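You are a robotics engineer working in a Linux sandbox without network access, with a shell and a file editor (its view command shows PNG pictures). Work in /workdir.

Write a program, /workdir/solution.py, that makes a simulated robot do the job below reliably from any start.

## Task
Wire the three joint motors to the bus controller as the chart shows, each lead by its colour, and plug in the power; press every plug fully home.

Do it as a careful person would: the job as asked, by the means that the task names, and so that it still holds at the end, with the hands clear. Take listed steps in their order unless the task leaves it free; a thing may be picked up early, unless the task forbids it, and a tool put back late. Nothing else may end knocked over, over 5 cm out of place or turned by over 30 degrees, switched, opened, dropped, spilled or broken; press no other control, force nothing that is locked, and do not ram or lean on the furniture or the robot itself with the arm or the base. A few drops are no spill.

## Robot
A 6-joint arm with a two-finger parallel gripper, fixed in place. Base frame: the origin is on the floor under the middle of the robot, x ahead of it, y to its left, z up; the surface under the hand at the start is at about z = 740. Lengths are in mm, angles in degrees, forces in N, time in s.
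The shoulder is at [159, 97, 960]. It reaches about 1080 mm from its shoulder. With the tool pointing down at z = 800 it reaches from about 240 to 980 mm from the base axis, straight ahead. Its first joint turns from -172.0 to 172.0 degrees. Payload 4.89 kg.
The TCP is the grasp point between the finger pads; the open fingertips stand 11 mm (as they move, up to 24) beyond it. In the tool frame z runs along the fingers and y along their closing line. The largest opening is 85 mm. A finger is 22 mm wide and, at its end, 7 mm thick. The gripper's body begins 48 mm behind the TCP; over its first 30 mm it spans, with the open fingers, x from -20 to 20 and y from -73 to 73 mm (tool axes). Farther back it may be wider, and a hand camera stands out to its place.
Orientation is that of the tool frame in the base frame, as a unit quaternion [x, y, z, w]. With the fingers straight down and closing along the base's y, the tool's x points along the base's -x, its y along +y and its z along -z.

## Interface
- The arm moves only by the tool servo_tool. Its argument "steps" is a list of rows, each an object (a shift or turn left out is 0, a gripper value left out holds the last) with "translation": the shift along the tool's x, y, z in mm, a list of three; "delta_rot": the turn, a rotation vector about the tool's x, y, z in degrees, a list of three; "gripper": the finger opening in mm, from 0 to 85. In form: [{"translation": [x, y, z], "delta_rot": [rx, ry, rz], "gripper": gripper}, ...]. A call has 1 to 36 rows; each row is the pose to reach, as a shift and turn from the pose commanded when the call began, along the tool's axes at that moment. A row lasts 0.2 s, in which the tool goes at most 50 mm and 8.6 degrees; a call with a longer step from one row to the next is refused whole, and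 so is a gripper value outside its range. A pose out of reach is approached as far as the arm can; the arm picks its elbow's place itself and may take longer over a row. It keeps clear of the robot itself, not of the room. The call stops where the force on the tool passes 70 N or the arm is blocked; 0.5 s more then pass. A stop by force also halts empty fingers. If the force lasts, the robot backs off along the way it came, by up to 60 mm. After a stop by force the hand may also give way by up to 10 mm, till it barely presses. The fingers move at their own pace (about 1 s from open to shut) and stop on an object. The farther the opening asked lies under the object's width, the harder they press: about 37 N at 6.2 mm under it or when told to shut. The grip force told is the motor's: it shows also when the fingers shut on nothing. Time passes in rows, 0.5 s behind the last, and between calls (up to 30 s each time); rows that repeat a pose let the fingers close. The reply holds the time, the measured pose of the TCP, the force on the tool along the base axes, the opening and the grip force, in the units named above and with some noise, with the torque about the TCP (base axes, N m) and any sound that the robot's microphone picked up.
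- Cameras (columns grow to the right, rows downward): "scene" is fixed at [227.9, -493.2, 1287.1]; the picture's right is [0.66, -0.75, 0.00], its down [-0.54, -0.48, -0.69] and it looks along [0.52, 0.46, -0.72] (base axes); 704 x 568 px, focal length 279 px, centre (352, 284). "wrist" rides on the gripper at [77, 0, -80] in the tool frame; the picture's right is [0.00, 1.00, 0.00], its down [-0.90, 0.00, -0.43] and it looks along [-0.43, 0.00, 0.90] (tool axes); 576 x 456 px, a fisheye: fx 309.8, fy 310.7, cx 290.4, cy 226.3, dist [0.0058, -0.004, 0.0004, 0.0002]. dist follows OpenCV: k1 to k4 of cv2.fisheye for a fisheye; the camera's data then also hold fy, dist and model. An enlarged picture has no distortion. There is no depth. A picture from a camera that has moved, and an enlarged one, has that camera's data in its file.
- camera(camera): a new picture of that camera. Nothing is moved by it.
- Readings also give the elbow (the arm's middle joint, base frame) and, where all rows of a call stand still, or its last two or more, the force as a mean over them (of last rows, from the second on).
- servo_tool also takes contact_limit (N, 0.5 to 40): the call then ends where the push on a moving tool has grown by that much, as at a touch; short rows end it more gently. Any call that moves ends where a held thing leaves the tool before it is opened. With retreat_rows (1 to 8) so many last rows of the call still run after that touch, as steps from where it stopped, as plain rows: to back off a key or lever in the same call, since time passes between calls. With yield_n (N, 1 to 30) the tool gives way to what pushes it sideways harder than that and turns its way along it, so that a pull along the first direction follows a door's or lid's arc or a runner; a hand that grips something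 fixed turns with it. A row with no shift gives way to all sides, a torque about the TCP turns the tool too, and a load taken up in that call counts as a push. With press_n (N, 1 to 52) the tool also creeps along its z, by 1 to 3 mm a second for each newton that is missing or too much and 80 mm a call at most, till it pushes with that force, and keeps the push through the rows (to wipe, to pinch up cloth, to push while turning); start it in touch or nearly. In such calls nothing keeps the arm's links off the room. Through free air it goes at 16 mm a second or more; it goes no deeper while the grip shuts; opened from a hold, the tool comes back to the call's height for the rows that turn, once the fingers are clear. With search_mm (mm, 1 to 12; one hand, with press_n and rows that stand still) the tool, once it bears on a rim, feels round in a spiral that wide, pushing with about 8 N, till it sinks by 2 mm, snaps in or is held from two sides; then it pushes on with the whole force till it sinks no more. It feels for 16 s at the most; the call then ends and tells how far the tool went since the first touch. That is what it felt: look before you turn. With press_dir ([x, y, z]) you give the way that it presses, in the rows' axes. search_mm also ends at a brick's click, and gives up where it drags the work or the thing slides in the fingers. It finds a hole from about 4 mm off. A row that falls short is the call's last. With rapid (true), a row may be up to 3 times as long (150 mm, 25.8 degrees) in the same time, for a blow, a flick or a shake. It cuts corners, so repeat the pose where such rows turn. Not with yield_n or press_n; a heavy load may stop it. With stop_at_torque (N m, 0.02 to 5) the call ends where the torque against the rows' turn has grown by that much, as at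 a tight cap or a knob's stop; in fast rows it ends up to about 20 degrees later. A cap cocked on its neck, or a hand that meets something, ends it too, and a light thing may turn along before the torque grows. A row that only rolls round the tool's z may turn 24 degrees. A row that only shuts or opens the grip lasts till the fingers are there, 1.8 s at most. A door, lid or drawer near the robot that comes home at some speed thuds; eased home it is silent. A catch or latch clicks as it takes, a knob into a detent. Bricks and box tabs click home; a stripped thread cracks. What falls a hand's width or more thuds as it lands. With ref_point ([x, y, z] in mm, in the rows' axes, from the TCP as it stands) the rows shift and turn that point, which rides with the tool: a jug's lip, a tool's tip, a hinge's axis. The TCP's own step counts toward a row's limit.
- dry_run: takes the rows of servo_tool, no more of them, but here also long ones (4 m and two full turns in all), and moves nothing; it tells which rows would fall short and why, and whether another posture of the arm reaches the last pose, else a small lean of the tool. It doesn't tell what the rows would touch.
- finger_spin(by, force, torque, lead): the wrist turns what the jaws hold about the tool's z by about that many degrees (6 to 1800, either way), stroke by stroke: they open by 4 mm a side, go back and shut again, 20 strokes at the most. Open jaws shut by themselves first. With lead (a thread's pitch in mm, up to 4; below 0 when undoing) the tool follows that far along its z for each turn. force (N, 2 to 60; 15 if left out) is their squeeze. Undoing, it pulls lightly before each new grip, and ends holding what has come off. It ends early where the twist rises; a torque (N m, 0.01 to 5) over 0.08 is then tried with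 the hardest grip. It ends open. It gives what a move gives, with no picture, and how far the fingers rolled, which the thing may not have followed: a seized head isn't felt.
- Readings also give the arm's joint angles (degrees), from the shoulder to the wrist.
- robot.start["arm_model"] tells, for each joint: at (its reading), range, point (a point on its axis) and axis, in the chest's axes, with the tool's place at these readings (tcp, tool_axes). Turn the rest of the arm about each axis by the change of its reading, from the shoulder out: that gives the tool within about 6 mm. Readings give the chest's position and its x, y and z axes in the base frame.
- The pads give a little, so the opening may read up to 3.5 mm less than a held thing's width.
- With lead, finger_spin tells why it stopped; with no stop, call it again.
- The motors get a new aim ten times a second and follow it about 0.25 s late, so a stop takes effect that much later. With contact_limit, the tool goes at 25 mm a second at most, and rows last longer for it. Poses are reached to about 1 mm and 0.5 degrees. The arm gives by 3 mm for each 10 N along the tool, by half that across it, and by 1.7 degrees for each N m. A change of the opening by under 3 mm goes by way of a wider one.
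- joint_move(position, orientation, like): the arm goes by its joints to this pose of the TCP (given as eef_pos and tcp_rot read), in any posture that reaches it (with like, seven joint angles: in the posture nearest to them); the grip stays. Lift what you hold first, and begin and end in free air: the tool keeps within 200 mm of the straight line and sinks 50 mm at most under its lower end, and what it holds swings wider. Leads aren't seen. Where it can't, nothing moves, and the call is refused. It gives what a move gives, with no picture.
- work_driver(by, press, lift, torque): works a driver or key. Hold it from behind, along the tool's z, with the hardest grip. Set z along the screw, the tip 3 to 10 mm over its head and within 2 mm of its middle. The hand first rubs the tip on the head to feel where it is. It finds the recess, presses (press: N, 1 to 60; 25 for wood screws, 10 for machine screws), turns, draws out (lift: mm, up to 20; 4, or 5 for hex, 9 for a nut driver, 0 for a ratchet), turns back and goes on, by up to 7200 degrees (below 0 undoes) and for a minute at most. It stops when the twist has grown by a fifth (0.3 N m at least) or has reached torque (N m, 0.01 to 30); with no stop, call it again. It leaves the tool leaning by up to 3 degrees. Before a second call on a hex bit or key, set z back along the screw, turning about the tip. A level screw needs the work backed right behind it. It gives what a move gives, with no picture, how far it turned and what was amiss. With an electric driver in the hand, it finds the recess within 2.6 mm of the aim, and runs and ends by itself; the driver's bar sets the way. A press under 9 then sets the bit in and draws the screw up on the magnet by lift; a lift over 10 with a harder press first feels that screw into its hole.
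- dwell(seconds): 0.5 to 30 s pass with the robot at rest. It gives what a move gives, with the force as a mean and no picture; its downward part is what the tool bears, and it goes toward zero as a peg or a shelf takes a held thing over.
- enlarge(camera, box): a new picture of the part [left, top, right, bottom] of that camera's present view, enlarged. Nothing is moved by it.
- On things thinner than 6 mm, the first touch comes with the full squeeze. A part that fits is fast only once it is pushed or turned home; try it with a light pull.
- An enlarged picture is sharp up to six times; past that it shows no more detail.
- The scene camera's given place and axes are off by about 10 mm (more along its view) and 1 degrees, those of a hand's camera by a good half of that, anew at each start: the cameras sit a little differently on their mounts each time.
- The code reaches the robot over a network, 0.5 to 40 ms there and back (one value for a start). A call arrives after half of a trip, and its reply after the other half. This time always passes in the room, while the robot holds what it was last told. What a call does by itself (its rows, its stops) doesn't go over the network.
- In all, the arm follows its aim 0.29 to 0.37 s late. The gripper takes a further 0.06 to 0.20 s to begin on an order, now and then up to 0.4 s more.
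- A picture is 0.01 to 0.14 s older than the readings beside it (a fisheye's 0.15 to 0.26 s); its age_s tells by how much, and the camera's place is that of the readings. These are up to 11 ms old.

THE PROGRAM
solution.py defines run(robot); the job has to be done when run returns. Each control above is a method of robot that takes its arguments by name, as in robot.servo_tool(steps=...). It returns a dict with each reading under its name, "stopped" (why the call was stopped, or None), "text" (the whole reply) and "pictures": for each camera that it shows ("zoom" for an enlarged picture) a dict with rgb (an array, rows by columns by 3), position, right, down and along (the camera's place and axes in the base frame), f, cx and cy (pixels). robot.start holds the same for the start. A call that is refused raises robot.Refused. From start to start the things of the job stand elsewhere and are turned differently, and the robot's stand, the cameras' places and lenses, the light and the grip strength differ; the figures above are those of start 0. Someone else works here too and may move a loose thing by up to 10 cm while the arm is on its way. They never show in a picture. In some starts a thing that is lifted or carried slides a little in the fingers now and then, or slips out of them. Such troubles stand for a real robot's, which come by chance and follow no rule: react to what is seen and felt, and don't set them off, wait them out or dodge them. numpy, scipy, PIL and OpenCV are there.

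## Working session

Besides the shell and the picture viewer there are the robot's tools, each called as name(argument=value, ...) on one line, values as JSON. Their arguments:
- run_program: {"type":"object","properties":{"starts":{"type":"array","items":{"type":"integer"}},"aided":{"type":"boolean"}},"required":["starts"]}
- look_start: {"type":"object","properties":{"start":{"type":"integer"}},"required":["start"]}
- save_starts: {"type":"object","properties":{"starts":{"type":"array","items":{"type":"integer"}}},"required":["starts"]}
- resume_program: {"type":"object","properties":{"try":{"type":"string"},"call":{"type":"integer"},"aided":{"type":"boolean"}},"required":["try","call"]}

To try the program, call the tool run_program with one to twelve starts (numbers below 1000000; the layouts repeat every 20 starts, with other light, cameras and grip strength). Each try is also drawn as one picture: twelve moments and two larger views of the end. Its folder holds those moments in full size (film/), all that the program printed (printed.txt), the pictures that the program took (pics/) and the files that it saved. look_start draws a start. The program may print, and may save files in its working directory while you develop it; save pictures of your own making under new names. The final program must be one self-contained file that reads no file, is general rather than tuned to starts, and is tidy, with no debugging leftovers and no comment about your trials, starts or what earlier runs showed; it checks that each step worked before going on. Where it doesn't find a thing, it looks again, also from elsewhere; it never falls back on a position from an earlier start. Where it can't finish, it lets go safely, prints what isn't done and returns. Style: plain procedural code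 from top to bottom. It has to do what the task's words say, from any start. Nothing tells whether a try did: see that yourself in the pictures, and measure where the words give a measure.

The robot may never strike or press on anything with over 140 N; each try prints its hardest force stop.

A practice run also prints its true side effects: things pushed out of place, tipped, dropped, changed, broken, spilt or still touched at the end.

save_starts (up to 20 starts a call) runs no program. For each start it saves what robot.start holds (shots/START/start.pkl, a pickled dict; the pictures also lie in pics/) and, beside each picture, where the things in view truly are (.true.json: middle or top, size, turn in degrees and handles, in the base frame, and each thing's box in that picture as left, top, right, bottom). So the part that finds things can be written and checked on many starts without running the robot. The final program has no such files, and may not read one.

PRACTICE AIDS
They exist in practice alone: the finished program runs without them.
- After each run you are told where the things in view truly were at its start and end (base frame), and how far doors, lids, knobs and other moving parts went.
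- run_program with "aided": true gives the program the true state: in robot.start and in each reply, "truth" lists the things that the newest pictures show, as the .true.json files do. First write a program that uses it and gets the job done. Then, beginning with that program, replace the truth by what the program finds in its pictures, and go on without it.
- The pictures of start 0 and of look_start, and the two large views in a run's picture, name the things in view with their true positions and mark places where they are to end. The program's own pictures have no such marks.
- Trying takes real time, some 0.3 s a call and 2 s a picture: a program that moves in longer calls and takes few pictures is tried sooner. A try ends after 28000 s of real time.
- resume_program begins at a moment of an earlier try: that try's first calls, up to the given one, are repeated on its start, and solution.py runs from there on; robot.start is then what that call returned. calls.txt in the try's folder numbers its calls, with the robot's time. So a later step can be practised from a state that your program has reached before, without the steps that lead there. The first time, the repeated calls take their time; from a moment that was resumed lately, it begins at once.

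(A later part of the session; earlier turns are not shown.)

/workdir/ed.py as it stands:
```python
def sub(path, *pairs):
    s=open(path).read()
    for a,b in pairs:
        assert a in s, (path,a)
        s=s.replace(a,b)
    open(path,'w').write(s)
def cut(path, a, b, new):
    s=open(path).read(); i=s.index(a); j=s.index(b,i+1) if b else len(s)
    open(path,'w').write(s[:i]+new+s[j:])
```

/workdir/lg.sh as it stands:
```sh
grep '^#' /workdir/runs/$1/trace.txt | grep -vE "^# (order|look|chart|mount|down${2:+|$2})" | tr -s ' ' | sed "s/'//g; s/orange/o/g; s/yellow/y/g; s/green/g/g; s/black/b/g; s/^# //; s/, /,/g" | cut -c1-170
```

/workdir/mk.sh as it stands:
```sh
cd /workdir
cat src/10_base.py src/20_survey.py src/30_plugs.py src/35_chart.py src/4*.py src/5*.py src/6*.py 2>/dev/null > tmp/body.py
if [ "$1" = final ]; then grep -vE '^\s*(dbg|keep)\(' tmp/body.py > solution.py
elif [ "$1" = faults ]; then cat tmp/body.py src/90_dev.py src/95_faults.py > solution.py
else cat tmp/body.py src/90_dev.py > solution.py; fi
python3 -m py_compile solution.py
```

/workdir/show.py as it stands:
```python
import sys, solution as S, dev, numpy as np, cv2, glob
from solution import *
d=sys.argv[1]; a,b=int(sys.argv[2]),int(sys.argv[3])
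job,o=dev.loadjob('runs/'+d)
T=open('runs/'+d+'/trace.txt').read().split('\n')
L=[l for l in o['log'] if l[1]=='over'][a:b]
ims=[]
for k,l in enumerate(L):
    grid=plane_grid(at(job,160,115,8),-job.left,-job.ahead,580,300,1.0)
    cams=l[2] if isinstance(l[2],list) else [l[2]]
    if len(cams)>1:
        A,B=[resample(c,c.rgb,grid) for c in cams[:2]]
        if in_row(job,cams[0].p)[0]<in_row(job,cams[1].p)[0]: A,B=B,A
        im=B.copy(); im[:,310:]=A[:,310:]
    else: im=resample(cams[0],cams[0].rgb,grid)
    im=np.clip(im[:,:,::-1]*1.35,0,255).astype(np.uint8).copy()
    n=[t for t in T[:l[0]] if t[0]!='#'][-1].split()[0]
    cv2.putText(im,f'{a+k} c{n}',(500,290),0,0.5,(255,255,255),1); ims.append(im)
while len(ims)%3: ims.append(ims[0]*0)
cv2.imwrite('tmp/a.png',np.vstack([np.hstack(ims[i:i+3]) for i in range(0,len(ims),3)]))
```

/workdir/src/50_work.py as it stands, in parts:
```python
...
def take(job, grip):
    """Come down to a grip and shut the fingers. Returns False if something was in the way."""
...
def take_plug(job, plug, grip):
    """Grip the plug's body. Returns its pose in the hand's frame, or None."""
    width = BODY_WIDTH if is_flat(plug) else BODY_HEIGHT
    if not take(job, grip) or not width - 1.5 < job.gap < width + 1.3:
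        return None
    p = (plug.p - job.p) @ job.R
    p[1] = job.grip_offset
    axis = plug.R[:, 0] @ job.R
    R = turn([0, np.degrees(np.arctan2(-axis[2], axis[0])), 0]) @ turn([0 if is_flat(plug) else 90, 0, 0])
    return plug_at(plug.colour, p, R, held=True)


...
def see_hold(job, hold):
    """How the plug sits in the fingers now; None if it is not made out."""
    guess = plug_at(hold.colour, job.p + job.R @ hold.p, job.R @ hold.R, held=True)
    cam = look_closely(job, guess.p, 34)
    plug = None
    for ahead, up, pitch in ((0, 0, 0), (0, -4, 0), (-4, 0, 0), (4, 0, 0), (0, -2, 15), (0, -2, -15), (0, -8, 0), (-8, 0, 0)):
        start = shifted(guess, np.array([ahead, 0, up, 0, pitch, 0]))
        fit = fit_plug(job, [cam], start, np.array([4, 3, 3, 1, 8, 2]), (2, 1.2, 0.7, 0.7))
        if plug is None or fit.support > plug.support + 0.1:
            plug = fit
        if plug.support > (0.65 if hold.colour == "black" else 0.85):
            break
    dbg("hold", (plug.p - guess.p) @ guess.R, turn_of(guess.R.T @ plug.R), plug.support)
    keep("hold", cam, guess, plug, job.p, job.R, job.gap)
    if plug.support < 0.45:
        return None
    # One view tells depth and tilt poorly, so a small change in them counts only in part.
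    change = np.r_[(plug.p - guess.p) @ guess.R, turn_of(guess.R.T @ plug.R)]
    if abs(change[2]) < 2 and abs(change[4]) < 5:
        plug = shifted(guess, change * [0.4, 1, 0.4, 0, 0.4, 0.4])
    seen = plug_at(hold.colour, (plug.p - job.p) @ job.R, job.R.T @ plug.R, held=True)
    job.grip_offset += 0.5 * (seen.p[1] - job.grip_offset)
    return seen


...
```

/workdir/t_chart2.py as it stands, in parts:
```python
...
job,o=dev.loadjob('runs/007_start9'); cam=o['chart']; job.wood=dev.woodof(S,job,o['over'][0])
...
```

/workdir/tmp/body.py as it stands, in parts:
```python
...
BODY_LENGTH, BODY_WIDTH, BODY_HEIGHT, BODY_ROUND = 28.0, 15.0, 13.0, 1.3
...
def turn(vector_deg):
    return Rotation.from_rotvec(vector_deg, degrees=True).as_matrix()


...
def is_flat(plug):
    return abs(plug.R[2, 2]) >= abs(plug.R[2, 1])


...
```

run_program(starts=[162,166,167,168,172,173,174,175,177,179], aided=true)

```text
start 162: the program ran to its end; ended at 569 s after 358 calls; force stops 0; side effects: none; picture: runs/019_start162/film.png
truly, at the start (base frame, mm): orange lead middle [517.0, -287.0, 743.0]; orange plug middle [596.0, -345.0, 746.0], turned -153.0 degrees; orange plug middle [518.0, -385.0, 746.0], turned -153.0 degrees; yellow lead middle [406.0, -382.0, 743.0]; yellow plug middle [483.0, -442.0, 746.0], turned -155.0 degrees; yellow plug middle [403.0, -480.0, 746.0], turned -155.0 degrees; green lead middle [297.0, -598.0, 743.0]; green plug middle [395.0, -609.0, 746.0], turned -123.0 degrees; green plug middle [347.0, -683.0, 746.0], turned -123.0 degrees; power lead middle [652.0, -271.0, 749.0]; black plug middle [666.0, -343.0, 746.0], turned -141.0 degrees
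truly, at the end (base frame, mm): orange lead middle [524.0, -423.0, 771.0]; orange plug middle [641.0, -416.0, 782.0], turned -135.0 degrees; orange plug middle [516.0, -541.0, 782.0], turned -135.0 degrees; yellow lead middle [481.0, -459.0, 767.0]; yellow plug middle [587.0, -470.0, 782.0], turned -135.0 degrees; yellow plug middle [491.0, -566.0, 782.0], turned -135.0 degrees; green lead middle [447.0, -497.0, 773.0]; green plug middle [562.0, -495.0, 782.0], turned -135.0 degrees; green plug middle [446.0, -611.0, 782.0], turned -135.0 degrees; power lead middle [643.0, -304.0, 760.0]; black plug middle [669.0, -385.0, 782.0], turned -135.0 degrees; wiring chart middle [747.0, -652.0, 873.0], turned -140.0 degrees
Done: every plug is home.

start 166: the program ran to its end; ended at 707 s after 427 calls; force stops 0; side effects: none; picture: runs/019_start166/film.png
truly, at the start (base frame, mm): orange lead middle [485.0, -268.0, 743.0]; orange plug middle [573.0, -310.0, 746.0], turned -142.0 degrees; orange plug middle [504.0, -364.0, 746.0], turned -142.0 degrees; yellow lead middle [358.0, -344.0, 743.0]; yellow plug middle [443.0, -394.0, 746.0], turned -147.0 degrees; yellow plug middle [369.0, -442.0, 746.0], turned -147.0 degrees; green lead middle [285.0, -524.0, 743.0]; green plug middle [383.0, -531.0, 746.0], turned -120.0 degrees; green plug middle [339.0, -607.0, 746.0], turned -120.0 degrees; power lead middle [615.0, -241.0, 749.0]; black plug middle [634.0, -314.0, 746.0], turned -135.0 degrees
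truly, at the end (base frame, mm): orange lead middle [488.0, -387.0, 771.0]; orange plug middle [606.0, -381.0, 782.0], turned -135.0 degrees; orange plug middle [481.0, -505.0, 781.0], turned -135.0 degrees; yellow lead middle [445.0, -423.0, 767.0]; yellow plug middle [552.0, -434.0, 782.0], turned -135.0 degrees; yellow plug middle [456.0, -531.0, 782.0], turned -135.0 degrees; green lead middle [412.0, -461.0, 773.0]; green plug middle [527.0, -460.0, 782.0], turned -135.0 degrees; green plug middle [411.0, -576.0, 782.0], turned -135.0 degrees; power lead middle [608.0, -267.0, 760.0]; black plug middle [634.0, -350.0, 782.0], turned -135.0 degrees; wiring chart middle [664.0, -707.0, 873.0], turned -140.0 degrees
Done: every plug is home.

start 167: the program ran to its end; ended at 573 s after 359 calls; force stops 0; side effects: none; picture: runs/019_start167/film.png
truly, at the start (base frame, mm): orange lead middle [494.0, -314.0, 743.0]; orange plug middle [592.0, -306.0, 746.0], turned -112.0 degrees; orange plug middle [559.0, -387.0, 746.0], turned -112.0 degrees; yellow lead middle [348.0, -474.0, 743.0]; yellow plug middle [445.0, -459.0, 746.0], turned -108.0 degrees; yellow plug middle [418.0, -543.0, 746.0], turned -108.0 degrees; green lead middle [256.0, -605.0, 743.0]; green plug middle [354.0, -593.0, 746.0], turned -109.0 degrees; green plug middle [325.0, -676.0, 746.0], turned -109.0 degrees; power lead middle [625.0, -298.0, 755.0]; black plug middle [647.0, -362.0, 746.0], turned -138.0 degrees
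truly, at the end (base frame, mm): orange lead middle [488.0, -459.0, 771.0]; orange plug middle [605.0, -452.0, 782.0], turned -135.0 degrees; orange plug middle [481.0, -576.0, 782.0], turned -135.0 degrees; yellow lead middle [445.0, -495.0, 767.0]; yellow plug middle [552.0, -505.0, 782.0], turned -135.0 degrees; yellow plug middle [456.0, -602.0, 782.0], turned -135.0 degrees; green lead middle [412.0, -532.0, 773.0]; green plug middle [526.0, -531.0, 782.0], turned -135.0 degrees; green plug middle [410.0, -647.0, 782.0], turned -135.0 degrees; power lead middle [607.0, -338.0, 765.0]; black plug middle [634.0, -421.0, 782.0], turned -135.0 degrees; wiring chart middle [706.0, -768.0, 873.0], turned -147.0 degrees
Done: every plug is home.

start 168: the program ran to its end; ended at 609 s after 376 calls; force stops 0; side effects: none; picture: runs/019_start168/film.png
truly, at the start (base frame, mm): orange lead middle [526.0, -359.0, 743.0]; orange plug middle [622.0, -378.0, 746.0], turned -127.0 degrees; orange plug middle [569.0, -448.0, 746.0], turned -127.0 degrees; yellow lead middle [443.0, -467.0, 743.0]; yellow plug middle [540.0, -484.0, 746.0], turned -126.0 degrees; yellow plug middle [488.0, -555.0, 746.0], turned -126.0 degrees; green lead middle [301.0, -496.0, 742.0]; green plug middle [399.0, -508.0, 746.0], turned -123.0 degrees; green plug middle [351.0, -582.0, 746.0], turned -123.0 degrees; power lead middle [694.0, -289.0, 749.0]; black plug middle [697.0, -352.0, 746.0], turned -141.0 degrees
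truly, at the end (base frame, mm): orange lead middle [559.0, -458.0, 772.0]; orange plug middle [677.0, -451.0, 782.0], turned -135.0 degrees; orange plug middle [552.0, -576.0, 782.0], turned -135.0 degrees; yellow lead middle [516.0, -494.0, 769.0]; yellow plug middle [623.0, -505.0, 782.0], turned -135.0 degrees; yellow plug middle [527.0, -601.0, 782.0], turned -135.0 degrees; green lead middle [483.0, -532.0, 774.0]; green plug middle [597.0, -531.0, 782.0], turned -135.0 degrees; green plug middle [481.0, -647.0, 782.0], turned -135.0 degrees; power lead middle [679.0, -337.0, 760.0]; black plug middle [705.0, -420.0, 782.0], turned -135.0 degrees; wiring chart middle [833.0, -719.0, 873.0], turned -129.0 degrees
Done: every plug is home.

start 172: the program ran to its end; ended at 595 s after 382 calls; force stops 0; side effects: none; picture: runs/019_start172/film.png
truly, at the start (base frame, mm): orange lead middle [558.0, -387.0, 743.0]; orange plug middle [623.0, -461.0, 746.0], turned -165.0 degrees; orange plug middle [538.0, -483.0, 746.0], turned -165.0 degrees; yellow lead middle [409.0, -503.0, 743.0]; yellow plug middle [506.0, -520.0, 746.0], turned -127.0 degrees; yellow plug middle [453.0, -591.0, 746.0], turned -127.0 degrees; green lead middle [285.0, -540.0, 743.0]; green plug middle [378.0, -572.0, 746.0], turned -135.0 degrees; green plug middle [316.0, -634.0, 746.0], turned -135.0 degrees; power lead middle [646.0, -329.0, 749.0]; black plug middle [635.0, -391.0, 746.0], turned -135.0 degrees
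truly, at the end (base frame, mm): orange lead middle [524.0, -494.0, 772.0]; orange plug middle [641.0, -487.0, 782.0], turned -135.0 degrees; orange plug middle [517.0, -611.0, 782.0], turned -135.0 degrees; yellow lead middle [480.0, -530.0, 768.0]; yellow plug middle [587.0, -541.0, 782.0], turned -135.0 degrees; yellow plug middle [491.0, -637.0, 782.0], turned -135.0 degrees; green lead middle [447.0, -567.0, 773.0]; green plug middle [562.0, -566.0, 782.0], turned -135.0 degrees; green plug middle [446.0, -682.0, 782.0], turned -135.0 degrees; power lead middle [645.0, -370.0, 761.0]; black plug middle [670.0, -456.0, 782.0], turned -135.0 degrees
Done: every plug is home.

start 173: the program ran to its end; ended at 580 s after 368 calls; force stops 0; side effects: none; picture: runs/019_start173/film.png
truly, at the start (base frame, mm): orange lead middle [459.0, -211.0, 743.0]; orange plug middle [549.0, -250.0, 746.0], turned -140.0 degrees; orange plug middle [481.0, -307.0, 746.0], turned -140.0 degrees; yellow lead middle [402.0, -332.0, 743.0]; yellow plug middle [487.0, -380.0, 746.0], turned -146.0 degrees; yellow plug middle [414.0, -430.0, 746.0], turned -146.0 degrees; green lead middle [215.0, -341.0, 742.0]; green plug middle [312.0, -361.0, 746.0], turned -128.0 degrees; green plug middle [257.0, -430.0, 746.0], turned -128.0 degrees; power lead middle [603.0, -175.0, 749.0]; black plug middle [602.0, -255.0, 746.0], turned -137.0 degrees
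truly, at the end (base frame, mm): orange lead middle [489.0, -317.0, 772.0]; orange plug middle [606.0, -310.0, 782.0], turned -135.0 degrees; orange plug middle [481.0, -434.0, 782.0], turned -135.0 degrees; yellow lead middle [445.0, -353.0, 768.0]; yellow plug middle [552.0, -364.0, 782.0], turned -135.0 degrees; yellow plug middle [456.0, -460.0, 782.0], turned -135.0 degrees; green lead middle [412.0, -390.0, 773.0]; green plug middle [527.0, -389.0, 782.0], turned -135.0 degrees; green plug middle [411.0, -505.0, 782.0], turned -135.0 degrees; power lead middle [609.0, -194.0, 760.0]; black plug middle [634.0, -279.0, 782.0], turned -135.0 degrees
Done: every plug is home.

start 174: the program ran to its end; ended at 652 s after 398 calls; force stops 0; side effects: none; picture: runs/019_start174/film.png
truly, at the start (base frame, mm): orange lead middle [468.0, -251.0, 743.0]; orange plug middle [564.0, -273.0, 746.0], turned -130.0 degrees; orange plug middle [508.0, -341.0, 746.0], turned -130.0 degrees; yellow lead middle [331.0, -248.0, 742.0]; yellow plug middle [412.0, -304.0, 746.0], turned -151.0 degrees; yellow plug middle [335.0, -347.0, 746.0], turned -151.0 degrees; green lead middle [266.0, -484.0, 743.0]; green plug middle [337.0, -551.0, 746.0], turned -159.0 degrees; green plug middle [255.0, -582.0, 746.0], turned -159.0 degrees; power lead middle [539.0, -225.0, 752.0]; black plug middle [523.0, -296.0, 746.0], turned -133.0 degrees
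truly, at the end (base frame, mm): orange lead middle [418.0, -388.0, 771.0]; orange plug middle [535.0, -381.0, 782.0], turned -135.0 degrees; orange plug middle [411.0, -505.0, 782.0], turned -135.0 degrees; yellow lead middle [374.0, -424.0, 768.0]; yellow plug middle [481.0, -434.0, 782.0], turned -135.0 degrees; yellow plug middle [385.0, -531.0, 782.0], turned -135.0 degrees; green lead middle [342.0, -461.0, 773.0]; green plug middle [456.0, -460.0, 782.0], turned -135.0 degrees; green plug middle [340.0, -576.0, 782.0], turned -135.0 degrees; power lead middle [545.0, -257.0, 762.0]; black plug middle [564.0, -350.0, 782.0], turned -135.0 degrees; wiring chart middle [666.0, -678.0, 873.0], turned -147.0 degrees
Done: every plug is home.

start 175: the program ran to its end; ended at 577 s after 375 calls; force stops 0; side effects: none; picture: runs/019_start175/film.png
truly, at the start (base frame, mm): orange lead middle [515.0, -356.0, 743.0]; orange plug middle [612.0, -365.0, 746.0], turned -122.0 degrees; orange plug middle [566.0, -439.0, 746.0], turned -122.0 degrees; yellow lead middle [443.0, -442.0, 743.0]; yellow plug middle [531.0, -485.0, 746.0], turned -143.0 degrees; yellow plug middle [461.0, -538.0, 746.0], turned -143.0 degrees; green lead middle [371.0, -574.0, 743.0]; green plug middle [467.0, -598.0, 746.0], turned -131.0 degrees; green plug middle [409.0, -665.0, 746.0], turned -131.0 degrees; power lead middle [676.0, -294.0, 749.0]; black plug middle [660.0, -352.0, 746.0], turned -132.0 degrees
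truly, at the end (base frame, mm): orange lead middle [559.0, -459.0, 770.0]; orange plug middle [676.0, -451.0, 782.0], turned -135.0 degrees; orange plug middle [552.0, -576.0, 782.0], turned -135.0 degrees; yellow lead middle [517.0, -494.0, 766.0]; yellow plug middle [623.0, -505.0, 782.0], turned -135.0 degrees; yellow plug middle [527.0, -601.0, 782.0], turned -135.0 degrees; green lead middle [483.0, -532.0, 771.0]; green plug middle [597.0, -530.0, 782.0], turned -135.0 degrees; green plug middle [481.0, -647.0, 782.0], turned -135.0 degrees; power lead middle [681.0, -334.0, 762.0]; black plug middle [705.0, -420.0, 782.0], turned -135.0 degrees
Done: every plug is home.

start 177: the program ran to its end; ended at 608 s after 379 calls; force stops 0; side effects: none; picture: runs/019_start177/film.png
truly, at the start (base frame, mm): orange lead middle [538.0, -265.0, 743.0]; orange plug middle [621.0, -317.0, 746.0], turned -149.0 degrees; orange plug middle [546.0, -363.0, 746.0], turned -148.0 degrees; yellow lead middle [403.0, -364.0, 743.0]; yellow plug middle [499.0, -382.0, 746.0], turned -127.0 degrees; yellow plug middle [446.0, -452.0, 746.0], turned -127.0 degrees; green lead middle [385.0, -463.0, 743.0]; green plug middle [456.0, -535.0, 746.0], turned -165.0 degrees; green plug middle [371.0, -557.0, 746.0], turned -165.0 degrees; power lead middle [681.0, -243.0, 749.0]; black plug middle [694.0, -313.0, 746.0], turned -128.0 degrees
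truly, at the end (base frame, mm): orange lead middle [560.0, -388.0, 769.0]; orange plug middle [677.0, -380.0, 782.0], turned -135.0 degrees; orange plug middle [552.0, -505.0, 782.0], turned -135.0 degrees; yellow lead middle [516.0, -423.0, 768.0]; yellow plug middle [623.0, -434.0, 782.0], turned -135.0 degrees; yellow plug middle [527.0, -530.0, 782.0], turned -135.0 degrees; green lead middle [480.0, -464.0, 772.0]; green plug middle [597.0, -460.0, 782.0], turned -135.0 degrees; green plug middle [481.0, -576.0, 782.0], turned -135.0 degrees; power lead middle [681.0, -265.0, 760.0]; black plug middle [705.0, -350.0, 782.0], turned -135.0 degrees; wiring chart middle [757.0, -704.0, 873.0], turned -132.0 degrees
Done: every plug is home.

start 179: the program ran to its end; ended at 563 s after 359 calls; force stops 0; side effects: none; picture: runs/019_start179/film.png
truly, at the start (base frame, mm): orange lead middle [512.0, -337.0, 743.0]; orange plug middle [605.0, -369.0, 746.0], turned -135.0 degrees; orange plug middle [543.0, -431.0, 746.0], turned -135.0 degrees; yellow lead middle [441.0, -416.0, 743.0]; yellow plug middle [519.0, -476.0, 746.0], turned -154.0 degrees; yellow plug middle [440.0, -515.0, 746.0], turned -154.0 degrees; green lead middle [327.0, -530.0, 743.0]; green plug middle [412.0, -578.0, 746.0], turned -146.0 degrees; green plug middle [339.0, -628.0, 746.0], turned -146.0 degrees; power lead middle [649.0, -271.0, 749.0]; black plug middle [666.0, -335.0, 746.0], turned -129.0 degrees
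truly, at the end (base frame, mm): orange lead middle [524.0, -423.0, 770.0]; orange plug middle [641.0, -416.0, 782.0], turned -135.0 degrees; orange plug middle [517.0, -541.0, 782.0], turned -135.0 degrees; yellow lead middle [481.0, -459.0, 767.0]; yellow plug middle [587.0, -470.0, 782.0], turned -135.0 degrees; yellow plug middle [491.0, -566.0, 782.0], turned -135.0 degrees; green lead middle [447.0, -496.0, 772.0]; green plug middle [562.0, -495.0, 782.0], turned -135.0 degrees; green plug middle [446.0, -611.0, 782.0], turned -135.0 degrees; power lead middle [644.0, -302.0, 760.0]; black plug middle [670.0, -385.0, 782.0], turned -135.0 degrees; wiring chart middle [769.0, -730.0, 873.0], turned -144.0 degrees
Done: every plug is home.
```

```bash
cd /workdir; cat > sm.sh <<'E'
for d in /workdir/runs/$1_start*; do d=$(basename $d); echo "== ${d#*start}: $(sh /workdir/lg.sh $d 'over|under|steps|pushed|socket|hold|pressed True|seen|put|peak|tow to' | sed 's/^do //; s/\[.*//' | tr -d ' ' | tr '\n' ' ' | cut -c1-400)"; done
E
sh sm.sh 019; for s in 162 166 167 168 172 173 174 175 177 179; do sh lg.sh 019_start$s | grep -A3 "do b 0 $" | grep hold; done; sh lg.sh 019_start166 'under|steps|over' | grep -v "^socket" | cut -c1-110
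```

```text
== 162: y2 y5 o4 o1 g3 g6 b0 
== 166: o4aside y2 y5 o4 o1 g3 g6 b0 missed15.1 b0 tow b0 
== 167: y5 y2 o4 o1 g3 g6 b0 
== 168: y2aside o4 o1 y5 y2 g3 g6 b0 
== 172: y2aside o4 o1 y5 y2 g3 g6 b0 
== 173: o1 o4 y5 y2 g3 g6 b0 
== 174: y5 y2 o4 b0aside o1 g3 tow g3 g6 b0 
== 175: o4aside y5 y2 o4 o1 g3 g6 b0 
== 177: y2aside o1 o4 y2 y5 g3 g6 b0 
== 179: o1 o4 y5 y2 g3 g6 b0 
hold [ 0.72 -0.22 -0.3 ] [-0.02 -0.05 -0.33] 0.96
hold [ 0.48 -0.15 -0.57] [ 0. -0.58 -0.16] 0.99
hold [ 0.6 0.01 -0.53] [-0.01 -0.19 0.06] 0.98
hold [ 0.38 -0.1 -0.33] [-0.03 -1.07 -0.12] 1.0
hold [ 0.25 -0.32 -0.64] [-0.02 0.27 -0.12] 0.89
hold [ 0.57 -0.02 -0.7 ] [-0.02 0.04 0.13] 0.98
hold [ 0.62 -0.16 -0.48] [-0.03 -0.17 -0.21] 0.98
hold [ 0.8 -0.05 -0.48] [-0.02 -0.25 -0.01] 0.96
hold [ 0.27 -0.22 -0.74] [-0.02 0.37 -0.35] 0.97
hold [ 0.58 -0.04 -0.64] [-0.02 0.21 -0.21] 1.0
seen o [80.91 96.94 6.22] head -6.8 up [ 0.01 -0. 1. ] 0.83 cost 0.0 23 [-2. 0. -3.72]
do o 4 aside
put at [72. 96. 6.5] 0.0
seen y [145.34 119.45 6.36] head -11.9 up [0.01 0. 1. ] 0.97 cost 0.0 23 [-2. 0. -3.86]
do y 2 
hold [ 0.1 -0.58 -0.62] [-0. -0.71 0.02] 1.0
pushed [-4.09 -0.36 0.08] [-0.49 0.5 -1. ]
pressed True [ 0.79 -0.15 0.08]
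seen y [230.19 126.61 6.38] head -55.56 up [ 0.01 -0. 1. ] 0.97 cost 0.0 23 [-2. 0. -3.88]
do y 5 
hold [ 0.02 -0.07 -0.45] [-0. -3.45 -0.15] 1.0
pushed [-4.58 0.08 -0.57] [-6.65 0.57 -0.5 ]
pressed True [ 1.29 0.15 -0.17]
seen o [73.06 96.77 6.28] head -0.35 up [-0. -0.04 1. ] 0.8 cost 0.0 23 [-2. -0. -3.78]
do o 4 
hold [-0.39 -0.3 -0.61] [ 0. -3.59 0.04] 1.0
pushed [-4.66 -0.11 -0.73] [-5.23 -3.11 -0.3 ]
pressed True [ 0.72 0.45 -0.53]
seen o [16.18 81.29 6.65] head 54.16 up [-0.01 -0.01 1. ] 0.85 cost 0.0 23 [-2. -0. -3.99]
do o 1 
hold [ 0.5 0.14 -0.65] [-0.01 -1.38 0.18] 1.0
pushed [-4.35 0.33 -0.13] [-0.64 -0.35 -0.5 ]
pressed True [0.38 0.11 0.07]
seen g [285.51 64.64 5.98] head 14.9 up [-0.01 0.01 1. ] 0.75 cost 0.0 23 [-2. -0. -3.48]
do g 3 
hold [ 0.28 -0.29 -0.48] [-0.01 -1.56 0.08] 1.0
pushed [-3.75 0.1 -0.63] [-7.92 -1.41 -1.8 ]
pressed True [ 1.27 0.17 -0.43]
seen g [304.55 66.62 6.45] head -45.96 up [0.01 0.01 1. ] 0.85 cost 0.0 23 [-2. -0. -3.95]
do g 6 
hold [-0.34 -0.19 -0.93] [ 0.01 -0.23 -0.19] 1.0
pushed [-4.1 0.32 0.2 ] [-6.58 -1.34 -0.6 ]
pressed True [1.41 0.18 0.2 ]
seen b [-45.57 38.62 6.55] head -1.48 up [0.04 1. 0.08] 0.48 cost 0.0 23 [-2. 0. -4.05]
do b 0 
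missed 15.1
seen b [-45.79 38.16 6. ] head -1.08 up [-0.03 0.02 1. ] 0.53 cost 15.35 23 [-11. 0. -3.5]
do b 0 
tow [-46.42 83.21 0.7 ] 12.0
tow to [-46. 56. 6.5]
seen b [-42.42 55.76 6.21] head -3.89 up [-0.02 0.03 1. ] 0.68 cost 0.0 23 [-2. 0. -3.71]
do b 0 
hold [ 0.48 -0.15 -0.57] [ 0. -0.58 -0.16] 0.99
pushed [-8.82 -0.26 -0.51] [ 0.35 -1.63 -1.2 ]
pressed True [ 0.94 0.16 -0.41]
peak MB 335 cpu s 72
```

```bash
cd /workdir && cat > tmp/q.py <<'E'
import glob,re,numpy as np
from collections import Counter
C=Counter()
for d in sorted(glob.glob('runs/01[3-9]*')):
    try: T=open(d+'/trace.txt').read().split('\n')
    except: continue
    for l in T:
        if 'take_plug>take>set_fingers' in l:
            C[round(float(re.search(r' gap ([\d.]+)',l).group(1)),1)]+=1
print(sorted(C.items()))
E
python3 tmp/q.py; sh lg.sh 019_start174 'under|pushed|pressed|hold|socket' | tail -22 | cut -c1-130; python3 show.py 019_start174 2 8
```

```text
[(14.4, 5), (14.5, 11), (14.6, 44), (14.7, 50), (14.8, 81), (14.9, 67), (15.0, 51), (15.1, 53), (15.2, 62), (15.3, 46), (15.4, 23), (15.5, 4), (15.6, 1), (15.7, 2), (15.8, 1)]
steps [(oL,2),(gL,32),(gR,155)]
seen o [35.01 82.87 6.44] head 49.76 up [-0.03 -0.06 1. ] 0.88 cost 0.0 23 [-2. -0. -3.94]
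do o 1 
over {g: [(282,30,-15,0.96),(364,68,-30,1.02)],b: [(-58,62,15,0.86)]}
steps [(gL,2),(gR,146)]
seen g [281.18 32.79 6.46] head -24.26 up [0. 0.01 1. ] 0.85 cost 29.49 23 [-2. -1.5 -0.96]
do g 3 
tow [252.88 92.87 0.7 ] 13.44
tow to [282. 56. 6.5]
over {g: [(280,56,0,1.07),(364,66,0,1.04)],b: [(-58,60,15,0.85)]}
steps [(gL,2),(gR,146)]
seen g [279.66 57.06 6.38] head -0.41 up [-0. -0.02 1. ] 0.86 cost 0.0 23 [-2. 0. -3.88]
do g 3 
over {g: [(318,70,-45,1.04)],b: [(-58,60,15,0.86)]}
steps [(gR,0)]
seen g [318.38 70.44 6.21] head -51.51 up [0.01 0.01 1. ] 0.92 cost 0.0 23 [-2. -0. -3.71]
do g 6 
over {b: [(-58,62,15,0.86)]}
steps [(bR,0)]
seen b [-58.6 59.75 6.3 ] head 7.47 up [-0.02 -0.02 1. ] 0.7 cost 0.0 23 [-2. -0. -3.8]
do b 0 
peak MB 316 cpu s 36
```

View /workdir/tmp/a.png

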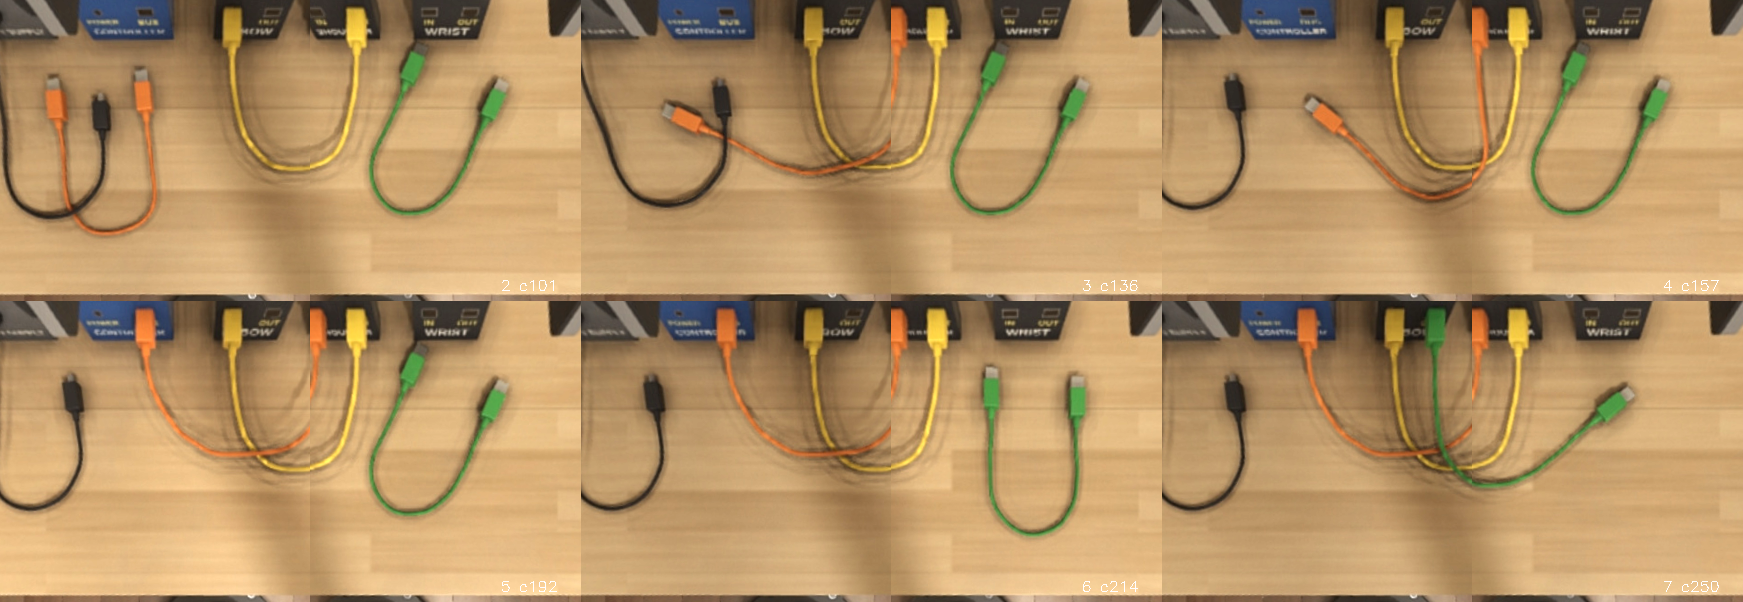

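```bash
cd /workdir && cat > tmp/e.py <<'E'
from ed import *
sub('src/50_work.py',('''    width = BODY_WIDTH if is_flat(plug) else BODY_HEIGHT
    if not take(job, grip) or not width - 1.5 < job.gap < width + 1.3:
        return None
''','''    if not take(job, grip) or not BODY_HEIGHT - 1.5 < job.gap < BODY_WIDTH + 1.3:
        return None
    on_side = job.gap < (BODY_HEIGHT + BODY_WIDTH) / 2
'''),('turn([0 if is_flat(plug) else 90, 0, 0])','turn([90 * on_side, 0, 0])'),
('''        if plug.support > (0.65 if hold.colour == "black" else 0.85):
''','''        if plug.support > 0.85:
'''))
E
PYTHONPATH=. python3 tmp/e.py && sh mk.sh; cat > tmp/q.py <<'E'
import glob,re,numpy as np,sys
H=[]
for d in sorted(glob.glob(sys.argv[1])):
    try: T=open(d+'/trace.txt').read().split('\n')
    except: continue
    last=''
    for l in T:
        if l.startswith('# do'): last=l
        if l.startswith('# hold'):
            v=np.array(re.sub(r'[\[\]]',' ',l[6:]).split(),float); H.append(v)
            if abs(v[:3]).max()>2 or abs(v[4])>5 or v[6]<0.8 and 'black' not in last: print(d[5:],last,v)
        if re.search(r'left the tool|slid|slip|thud|pop',l): print(d[5:],l[:60],l[-150:])
H=np.array(H); print(len(H),H.mean(0).round(2),H.std(0).round(2))
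E
python3 tmp/q.py 'runs/01[4789]*'
```

```text
014_start22 # down [ 0.19 -0.1   0.06] [ 0.1  -0.38  0.34 -0.01 -0.73  0.08  0.69]
014_start26 # down [-0.53 -0.5  -0.52] [ 0.54  0.06 -0.21 -0.02  1.38  0.13  0.72]
017_start141 # down [-0.18 -0.15  0.33] [ 1.85  0.1  -2.74  0.02 -2.43  0.04  1.  ]
017_start149 409 685.0 close_views>place_camera>move>send n=12 {} aim[-58 'stopped in row 7: the force on the tool passed its limit at 79 N (the readings are from after the stop); the commanded pose is now the measured one']
017_start150 417 704.3 close_views>place_camera>move>send n=9 {} aim[-61. ews>place_camera>move>send n=9 {} aim[-61.1  34.9 140.5] at[-60.8  35.3 141.7] F[-0.5 -0.1  0. ] gap 84.8 [-32, 40, 0, 74, 114, 90, 13] ['heard: pop']
017_start150 # down [-0.23 -0.36 -0.1 ] [ 0.6   0.17 -0.27  0.    1.32  0.03  0.66]
018_start161 # down [ 0.23 -0.04 -0.04] [ 0.78 -0.15 -0.09 -0.01 -0.21  0.09  0.78]
018_start164 # down [-0.04 -0.27 -0.8 ] [ 0.08  0.17 -0.01  0.01 -1.05  0.07  0.68]
018_start165 # down [-0.65  1.21  0.48] [ 0.61  0.03 -0.3  -0.    0.25  0.13  0.77]
018_start170 # down [0.7  0.27 0.45] [ 2.25 -0.51 -3.09  0.01 -2.06 -0.08  1.  ]
018_start170 # down [-0.04  0.25  0.1 ] [  1.59   0.11  -1.02  -0.02 -15.03   0.09   0.69]
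018_start170 # down [-0.04  0.25  0.1 ] [ 1.13 -0.21 -4.2  -0.    0.88 -0.14  0.74]
018_start170 # down [-0.04  0.25  0.1 ] [ 0.06  0.07 -0.83 -0.    1.5  -0.37  0.7 ]
018_start170 # down [-0.04  0.25  0.1 ] [-0.01  0.47  0.07 -0.01  1.18  0.4   0.77]
018_start170 # down [-0.04  0.25  0.1 ] [ 0.07 -0.14 -0.4  -0.    0.48  0.3   0.7 ]
018_start170 # down [-0.14  0.69  0.4 ] [ 0.53 -0.37  0.01 -0.    0.85 -0.05  0.65]
018_start171 # down [ 0.36 -0.03 -0.63] [ 0.21 -0.14 -0.58  0.    0.64 -0.01  0.77]
018_start176 # down [ 0.03  0.42 -0.08] [ 0.48 -0.04 -3.69 -0.02 -2.01 -0.07  0.96]
258 [ 0.46  0.02 -0.65 -0.   -0.9   0.01  0.97] [0.43 0.3  0.44 0.02 1.33 0.17 0.07]
```

run_program(starts=[181,201,189,209,190,210,196,216,184,185], aided=true)

```text
start 181: the program ran to its end; ended at 1509 s after 916 calls; force stops 0; side effects: none; picture: runs/020_start181/film.png
truly, at the start (base frame, mm): orange lead middle [399.0, -334.0, 743.0]; orange plug middle [499.0, -336.0, 746.0], turned -118.0 degrees; orange plug middle [454.0, -417.0, 746.0], turned -118.0 degrees; yellow lead middle [386.0, -323.0, 744.0]; yellow plug middle [470.0, -381.0, 746.0], turned -149.0 degrees; yellow plug middle [395.0, -413.0, 746.0], turned -142.0 degrees; green lead middle [213.0, -527.0, 743.0]; green plug middle [311.0, -533.0, 746.0], turned -120.0 degrees; green plug middle [267.0, -610.0, 746.0], turned -120.0 degrees; power lead middle [538.0, -229.0, 749.0]; black plug middle [529.0, -297.0, 746.0], turned -137.0 degrees
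truly, at the end (base frame, mm): orange lead middle [430.0, -410.0, 784.0]; orange plug middle [410.0, -505.0, 782.0], turned -135.0 degrees; orange plug middle [535.0, -381.0, 782.0], turned -135.0 degrees; yellow lead middle [398.0, -437.0, 781.0]; yellow plug middle [481.0, -435.0, 782.0], turned -135.0 degrees; yellow plug middle [385.0, -531.0, 782.0], turned -135.0 degrees; green lead middle [361.0, -460.0, 783.0]; green plug middle [455.0, -460.0, 781.0], turned -134.0 degrees; green plug middle [340.0, -576.0, 782.0], turned -135.0 degrees; power lead middle [539.0, -265.0, 761.0]; black plug middle [563.0, -350.0, 782.0], turned -135.0 degrees; wiring chart middle [577.0, -707.0, 873.0], turned -154.0 degrees
Done: every plug is home.

start 201: the program ran to its end; ended at 623 s after 395 calls; force stops 0; side effects: none; picture: runs/020_start201/film.png
truly, at the start (base frame, mm): orange lead middle [399.0, -334.0, 743.0]; orange plug middle [499.0, -335.0, 746.0], turned -118.0 degrees; orange plug middle [454.0, -417.0, 746.0], turned -118.0 degrees; yellow lead middle [386.0, -323.0, 744.0]; yellow plug middle [470.0, -380.0, 746.0], turned -148.0 degrees; yellow plug middle [395.0, -413.0, 746.0], turned -142.0 degrees; green lead middle [214.0, -527.0, 743.0]; green plug middle [312.0, -533.0, 746.0], turned -120.0 degrees; green plug middle [267.0, -609.0, 746.0], turned -120.0 degrees; power lead middle [538.0, -229.0, 749.0]; black plug middle [529.0, -297.0, 746.0], turned -137.0 degrees
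truly, at the end (base frame, mm): orange lead middle [414.0, -395.0, 769.0]; orange plug middle [535.0, -381.0, 782.0], turned -135.0 degrees; orange plug middle [411.0, -505.0, 782.0], turned -135.0 degrees; yellow lead middle [390.0, -415.0, 768.0]; yellow plug middle [481.0, -434.0, 782.0], turned -135.0 degrees; yellow plug middle [385.0, -530.0, 782.0], turned -135.0 degrees; green lead middle [341.0, -461.0, 772.0]; green plug middle [456.0, -460.0, 782.0], turned -135.0 degrees; green plug middle [340.0, -576.0, 782.0], turned -135.0 degrees; power lead middle [539.0, -265.0, 761.0]; black plug middle [563.0, -350.0, 782.0], turned -135.0 degrees; wiring chart middle [577.0, -706.0, 873.0], turned -154.0 degrees
Done: every plug is home.

start 189: the program ran to its end; ended at 627 s after 397 calls; force stops 0; side effects: none; picture: runs/020_start189/film.png
truly, at the start (base frame, mm): orange lead middle [458.0, -378.0, 744.0]; orange plug middle [545.0, -416.0, 746.0], turned -142.0 degrees; orange plug middle [481.0, -476.0, 746.0], turned -142.0 degrees; yellow lead middle [426.0, -396.0, 743.0]; yellow plug middle [505.0, -451.0, 746.0], turned -150.0 degrees; yellow plug middle [430.0, -495.0, 746.0], turned -153.0 degrees; green lead middle [310.0, -561.0, 743.0]; green plug middle [408.0, -563.0, 746.0], turned -118.0 degrees; green plug middle [367.0, -641.0, 746.0], turned -118.0 degrees; power lead middle [576.0, -333.0, 749.0]; black plug middle [576.0, -396.0, 746.0], turned -133.0 degrees
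truly, at the end (base frame, mm): orange lead middle [453.0, -494.0, 773.0]; orange plug middle [571.0, -487.0, 782.0], turned -135.0 degrees; orange plug middle [446.0, -611.0, 782.0], turned -135.0 degrees; yellow lead middle [410.0, -529.0, 769.0]; yellow plug middle [517.0, -540.0, 782.0], turned -135.0 degrees; yellow plug middle [420.0, -637.0, 782.0], turned -135.0 degrees; green lead middle [377.0, -568.0, 769.0]; green plug middle [491.0, -566.0, 782.0], turned -135.0 degrees; green plug middle [375.0, -682.0, 782.0], turned -135.0 degrees; power lead middle [574.0, -372.0, 761.0]; black plug middle [599.0, -456.0, 782.0], turned -135.0 degrees
Done: every plug is home.

start 209: the program ran to its end; ended at 636 s after 398 calls; force stops 0; side effects: none; picture: runs/020_start209/film.png
truly, at the start (base frame, mm): orange lead middle [458.0, -378.0, 744.0]; orange plug middle [545.0, -416.0, 746.0], turned -142.0 degrees; orange plug middle [481.0, -476.0, 746.0], turned -142.0 degrees; yellow lead middle [426.0, -396.0, 743.0]; yellow plug middle [505.0, -451.0, 746.0], turned -150.0 degrees; yellow plug middle [430.0, -495.0, 746.0], turned -153.0 degrees; green lead middle [310.0, -561.0, 743.0]; green plug middle [408.0, -563.0, 746.0], turned -118.0 degrees; green plug middle [367.0, -641.0, 746.0], turned -118.0 degrees; power lead middle [576.0, -333.0, 749.0]; black plug middle [576.0, -396.0, 746.0], turned -133.0 degrees
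truly, at the end (base frame, mm): orange lead middle [453.0, -493.0, 772.0]; orange plug middle [570.0, -487.0, 782.0], turned -135.0 degrees; orange plug middle [446.0, -611.0, 781.0], turned -135.0 degrees; yellow lead middle [410.0, -529.0, 769.0]; yellow plug middle [517.0, -541.0, 782.0], turned -135.0 degrees; yellow plug middle [420.0, -637.0, 782.0], turned -135.0 degrees; green lead middle [377.0, -568.0, 769.0]; green plug middle [491.0, -566.0, 782.0], turned -135.0 degrees; green plug middle [375.0, -682.0, 782.0], turned -135.0 degrees; power lead middle [574.0, -372.0, 761.0]; black plug middle [599.0, -456.0, 782.0], turned -135.0 degrees
Done: every plug is home.

start 190: the program ran to its end; ended at 671 s after 429 calls; force stops 0; side effects: none; picture: runs/020_start190/film.png
truly, at the start (base frame, mm): orange lead middle [589.0, -277.0, 743.0]; orange plug middle [684.0, -300.0, 746.0], turned -130.0 degrees; orange plug middle [627.0, -368.0, 746.0], turned -130.0 degrees; yellow lead middle [517.0, -262.0, 744.0]; yellow plug middle [614.0, -284.0, 747.0], turned -128.0 degrees; yellow plug middle [557.0, -352.0, 746.0], turned -129.0 degrees; green lead middle [416.0, -356.0, 743.0]; green plug middle [503.0, -402.0, 746.0], turned -145.0 degrees; green plug middle [431.0, -454.0, 746.0], turned -145.0 degrees; power lead middle [721.0, -190.0, 749.0]; black plug middle [720.0, -254.0, 746.0], turned -139.0 degrees
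truly, at the end (base frame, mm): orange lead middle [594.0, -352.0, 774.0]; orange plug middle [712.0, -345.0, 782.0], turned -135.0 degrees; orange plug middle [588.0, -469.0, 782.0], turned -135.0 degrees; yellow lead middle [551.0, -388.0, 770.0]; yellow plug middle [658.0, -399.0, 782.0], turned -135.0 degrees; yellow plug middle [562.0, -495.0, 782.0], turned -135.0 degrees; green lead middle [518.0, -426.0, 770.0]; green plug middle [633.0, -424.0, 782.0], turned -135.0 degrees; green plug middle [517.0, -540.0, 782.0], turned -135.0 degrees; power lead middle [714.0, -232.0, 760.0]; black plug middle [740.0, -314.0, 782.0], turned -135.0 degrees; wiring chart middle [828.0, -660.0, 873.0], turned -152.0 degrees
Done: every plug is home.

start 210: the program ran to its end; ended at 11 s after 15 calls; force stops 0; side effects: none; picture: runs/020_start210/film.png
truly, at the start (base frame, mm): orange lead middle [589.0, -277.0, 743.0]; orange plug middle [684.0, -301.0, 746.0], turned -130.0 degrees; orange plug middle [627.0, -368.0, 746.0], turned -130.0 degrees; yellow lead middle [517.0, -263.0, 744.0]; yellow plug middle [613.0, -284.0, 747.0], turned -128.0 degrees; yellow plug middle [557.0, -352.0, 746.0], turned -129.0 degrees; green lead middle [416.0, -356.0, 743.0]; green plug middle [502.0, -403.0, 746.0], turned -145.0 degrees; green plug middle [431.0, -454.0, 746.0], turned -145.0 degrees; power lead middle [721.0, -190.0, 749.0]; black plug middle [720.0, -255.0, 746.0], turned -139.0 degrees
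truly, at the end (base frame, mm): orange lead middle [589.0, -277.0, 743.0]; orange plug middle [684.0, -301.0, 746.0], turned -130.0 degrees; orange plug middle [627.0, -368.0, 746.0], turned -130.0 degrees; yellow lead middle [517.0, -263.0, 744.0]; yellow plug middle [613.0, -284.0, 747.0], turned -128.0 degrees; yellow plug middle [557.0, -352.0, 746.0], turned -129.0 degrees; green lead middle [416.0, -356.0, 743.0]; green plug middle [502.0, -403.0, 746.0], turned -145.0 degrees; green plug middle [431.0, -454.0, 746.0], turned -145.0 degrees; power lead middle [721.0, -190.0, 749.0]; black plug middle [720.0, -255.0, 746.0], turned -139.0 degrees
Stopped: the controller is not to be seen
Not done: nothing is plugged in

start 196: the program ran to its end; ended at 2111 s after 1134 calls; force stops 0; side effects: none; picture: runs/020_start196/film.png
truly, at the start (base frame, mm): orange lead middle [469.0, -413.0, 744.0]; orange plug middle [565.0, -393.0, 746.0], turned -105.0 degrees; orange plug middle [543.0, -478.0, 746.0], turned -105.0 degrees; yellow lead middle [422.0, -461.0, 743.0]; yellow plug middle [508.0, -506.0, 747.0], turned -147.0 degrees; yellow plug middle [436.0, -561.0, 746.0], turned -146.0 degrees; green lead middle [317.0, -630.0, 743.0]; green plug middle [414.0, -645.0, 746.0], turned -125.0 degrees; green plug middle [364.0, -717.0, 746.0], turned -125.0 degrees; power lead middle [648.0, -338.0, 749.0]; black plug middle [648.0, -410.0, 746.0], turned -143.0 degrees
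truly, at the end (base frame, mm): orange lead middle [522.0, -501.0, 767.0]; orange plug middle [641.0, -487.0, 782.0], turned -134.0 degrees; orange plug middle [516.0, -612.0, 782.0], turned -133.0 degrees; yellow lead middle [483.0, -529.0, 761.0]; yellow plug middle [587.0, -540.0, 782.0], turned -135.0 degrees; yellow plug middle [491.0, -636.0, 782.0], turned -137.0 degrees; green lead middle [430.0, -603.0, 754.0]; green plug middle [492.0, -572.0, 757.0], turned -151.0 degrees; green plug middle [417.0, -663.0, 752.0], turned 37.0 degrees; power lead middle [648.0, -338.0, 749.0]; black plug middle [648.0, -410.0, 746.0], turned -143.0 degrees; wiring chart middle [782.0, -779.0, 873.0], turned -144.0 degrees
Stopped: too many tries
Not done: green in socket 7 from the left, black in socket 1 from the left

start 216: the program ran to its end; ended at 1885 s after 1073 calls; force stops 0; side effects: none; picture: runs/020_start216/film.png
truly, at the start (base frame, mm): orange lead middle [469.0, -413.0, 744.0]; orange plug middle [565.0, -393.0, 746.0], turned -105.0 degrees; orange plug middle [543.0, -478.0, 746.0], turned -105.0 degrees; yellow lead middle [423.0, -461.0, 743.0]; yellow plug middle [508.0, -506.0, 747.0], turned -147.0 degrees; yellow plug middle [436.0, -561.0, 746.0], turned -146.0 degrees; green lead middle [318.0, -630.0, 743.0]; green plug middle [415.0, -645.0, 746.0], turned -125.0 degrees; green plug middle [364.0, -717.0, 746.0], turned -125.0 degrees; power lead middle [648.0, -338.0, 749.0]; black plug middle [648.0, -409.0, 746.0], turned -143.0 degrees
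truly, at the end (base frame, mm): orange lead middle [527.0, -497.0, 785.0]; orange plug middle [641.0, -487.0, 782.0], turned -135.0 degrees; orange plug middle [517.0, -611.0, 782.0], turned -135.0 degrees; yellow lead middle [508.0, -526.0, 754.0]; yellow plug middle [587.0, -540.0, 782.0], turned -135.0 degrees; yellow plug middle [491.0, -637.0, 782.0], turned -135.0 degrees; green lead middle [454.0, -567.0, 761.0]; green plug middle [562.0, -566.0, 782.0], turned -135.0 degrees; green plug middle [446.0, -681.0, 782.0], turned -137.0 degrees; power lead middle [643.0, -374.0, 760.0]; black plug middle [670.0, -456.0, 782.0], turned -135.0 degrees; wiring chart middle [783.0, -779.0, 873.0], turned -144.0 degrees
Done: every plug is home.

start 184: the program ran to its end; ended at 654 s after 408 calls; force stops 0; side effects: none; picture: runs/020_start184/film.png
truly, at the start (base frame, mm): orange lead middle [447.0, -352.0, 743.0]; orange plug middle [537.0, -376.0, 746.0], turned -126.0 degrees; orange plug middle [485.0, -447.0, 746.0], turned -126.0 degrees; yellow lead middle [348.0, -349.0, 743.0]; yellow plug middle [425.0, -409.0, 746.0], turned -154.0 degrees; yellow plug middle [347.0, -447.0, 747.0], turned -155.0 degrees; green lead middle [317.0, -457.0, 743.0]; green plug middle [399.0, -511.0, 746.0], turned -149.0 degrees; green plug middle [324.0, -556.0, 746.0], turned -149.0 degrees; power lead middle [567.0, -287.0, 749.0]; black plug middle [575.0, -363.0, 746.0], turned -128.0 degrees
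truly, at the end (base frame, mm): orange lead middle [456.0, -420.0, 772.0]; orange plug middle [571.0, -416.0, 782.0], turned -135.0 degrees; orange plug middle [446.0, -540.0, 782.0], turned -135.0 degrees; yellow lead middle [410.0, -459.0, 768.0]; yellow plug middle [517.0, -470.0, 782.0], turned -135.0 degrees; yellow plug middle [421.0, -566.0, 782.0], turned -135.0 degrees; green lead middle [377.0, -497.0, 768.0]; green plug middle [491.0, -495.0, 782.0], turned -135.0 degrees; green plug middle [375.0, -611.0, 782.0], turned -135.0 degrees; power lead middle [574.0, -301.0, 760.0]; black plug middle [599.0, -385.0, 782.0], turned -135.0 degrees; wiring chart middle [704.0, -698.0, 873.0], turned -116.0 degrees
Done: every plug is home.

start 185: the program ran to its end; ended at 599 s after 378 calls; force stops 0; side effects: none; picture: runs/020_start185/film.png
truly, at the start (base frame, mm): orange lead middle [440.0, -272.0, 743.0]; orange plug middle [536.0, -293.0, 746.0], turned -129.0 degrees; orange plug middle [481.0, -361.0, 746.0], turned -129.0 degrees; yellow lead middle [404.0, -207.0, 744.0]; yellow plug middle [461.0, -288.0, 747.0], turned -171.0 degrees; yellow plug middle [373.0, -300.0, 746.0], turned -171.0 degrees; green lead middle [305.0, -428.0, 743.0]; green plug middle [398.0, -395.0, 746.0], turned -97.0 degrees; green plug middle [388.0, -482.0, 746.0], turned -97.0 degrees; power lead middle [577.0, -186.0, 749.0]; black plug middle [560.0, -251.0, 746.0], turned -142.0 degrees
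truly, at the end (base frame, mm): orange lead middle [453.0, -352.0, 773.0]; orange plug middle [570.0, -346.0, 782.0], turned -135.0 degrees; orange plug middle [446.0, -470.0, 782.0], turned -135.0 degrees; yellow lead middle [410.0, -388.0, 770.0]; yellow plug middle [517.0, -399.0, 782.0], turned -135.0 degrees; yellow plug middle [421.0, -495.0, 782.0], turned -135.0 degrees; green lead middle [377.0, -426.0, 769.0]; green plug middle [491.0, -425.0, 782.0], turned -135.0 degrees; green plug middle [375.0, -541.0, 782.0], turned -135.0 degrees; power lead middle [575.0, -229.0, 759.0]; black plug middle [599.0, -314.0, 781.0], turned -135.0 degrees; wiring chart middle [665.0, -677.0, 873.0], turned -143.0 degrees
Done: every plug is home.
```

```bash
cd /workdir; ls runs/020_start210/pics | head -20; python3 - <<'E'
import cv2,glob,numpy as np
f=sorted(glob.glob('/workdir/runs/020_start210/pics/*wrist.png'))
ims=[cv2.imread(x) for x in f[:3]]
cv2.imwrite('/workdir/tmp/a.png',np.hstack(ims))
E
sh sm.sh 020 | grep -E "181|196|216|201"
```

```text
000_scene.json
000_scene.png
000_wrist.json
000_wrist.png
002_wrist.json
002_wrist.png
005_wrist.json
005_wrist.png
007_wrist.json
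007_wrist.png
009_wrist.json
009_wrist.png
011_wrist.json
011_wrist.png
013_wrist.json
013_wrist.png
015_wrist.json
015_wrist.png
== 181: o4aside y2 y5 g3 g6 o1 o4 tow o4 tow o4 tow o4 tow o4 missed19.3 o4 tow o4 tow o4 tow o4 tow o4 pressedFalse o1 tow o1 tow o1 o1 o1 o1 o1 o1 o1 pressedFalse pressedFalse pressedFalse b0 
== 196: y2aside o4aside y2 y5 g3 g6 o1 o4 hooked hooked hooked hooked hooked hooked hooked o4 g3 tow hooked g3 missed19.1 g3 tow g3 tow g3 g3 tow g3 tow g3 tow hooked g3 pressedFalse g6 tow hooked hooked g6 tow g6 g3 tow g3 tow g3 missed23.7 g3 tow g3 missed3.5 g3 tow g3 pressedFalse g6 tow g6 tow g6 tow g6 tow g6 tow g6 hooked g6 
== 201: o4aside y5aside o4 o1 y5 y2 g3 g6 b0 
== 216: o4aside y5 y2 tow o1 o4 tow hooked g3 g6 o4 tow y2aside tow y2 o4 o4 o4 hooked o4 tow o4 tow o4 o4 o4 o4 o4 o4 o4 o4 o4 o4 pressedFalse pressedFalse pressedFalse pressedFalse pressedFalse o4 hooked o4 o4 o4 tow o4 pressedFalse pressedFalse pressedFalse pressedFalse b0 
```

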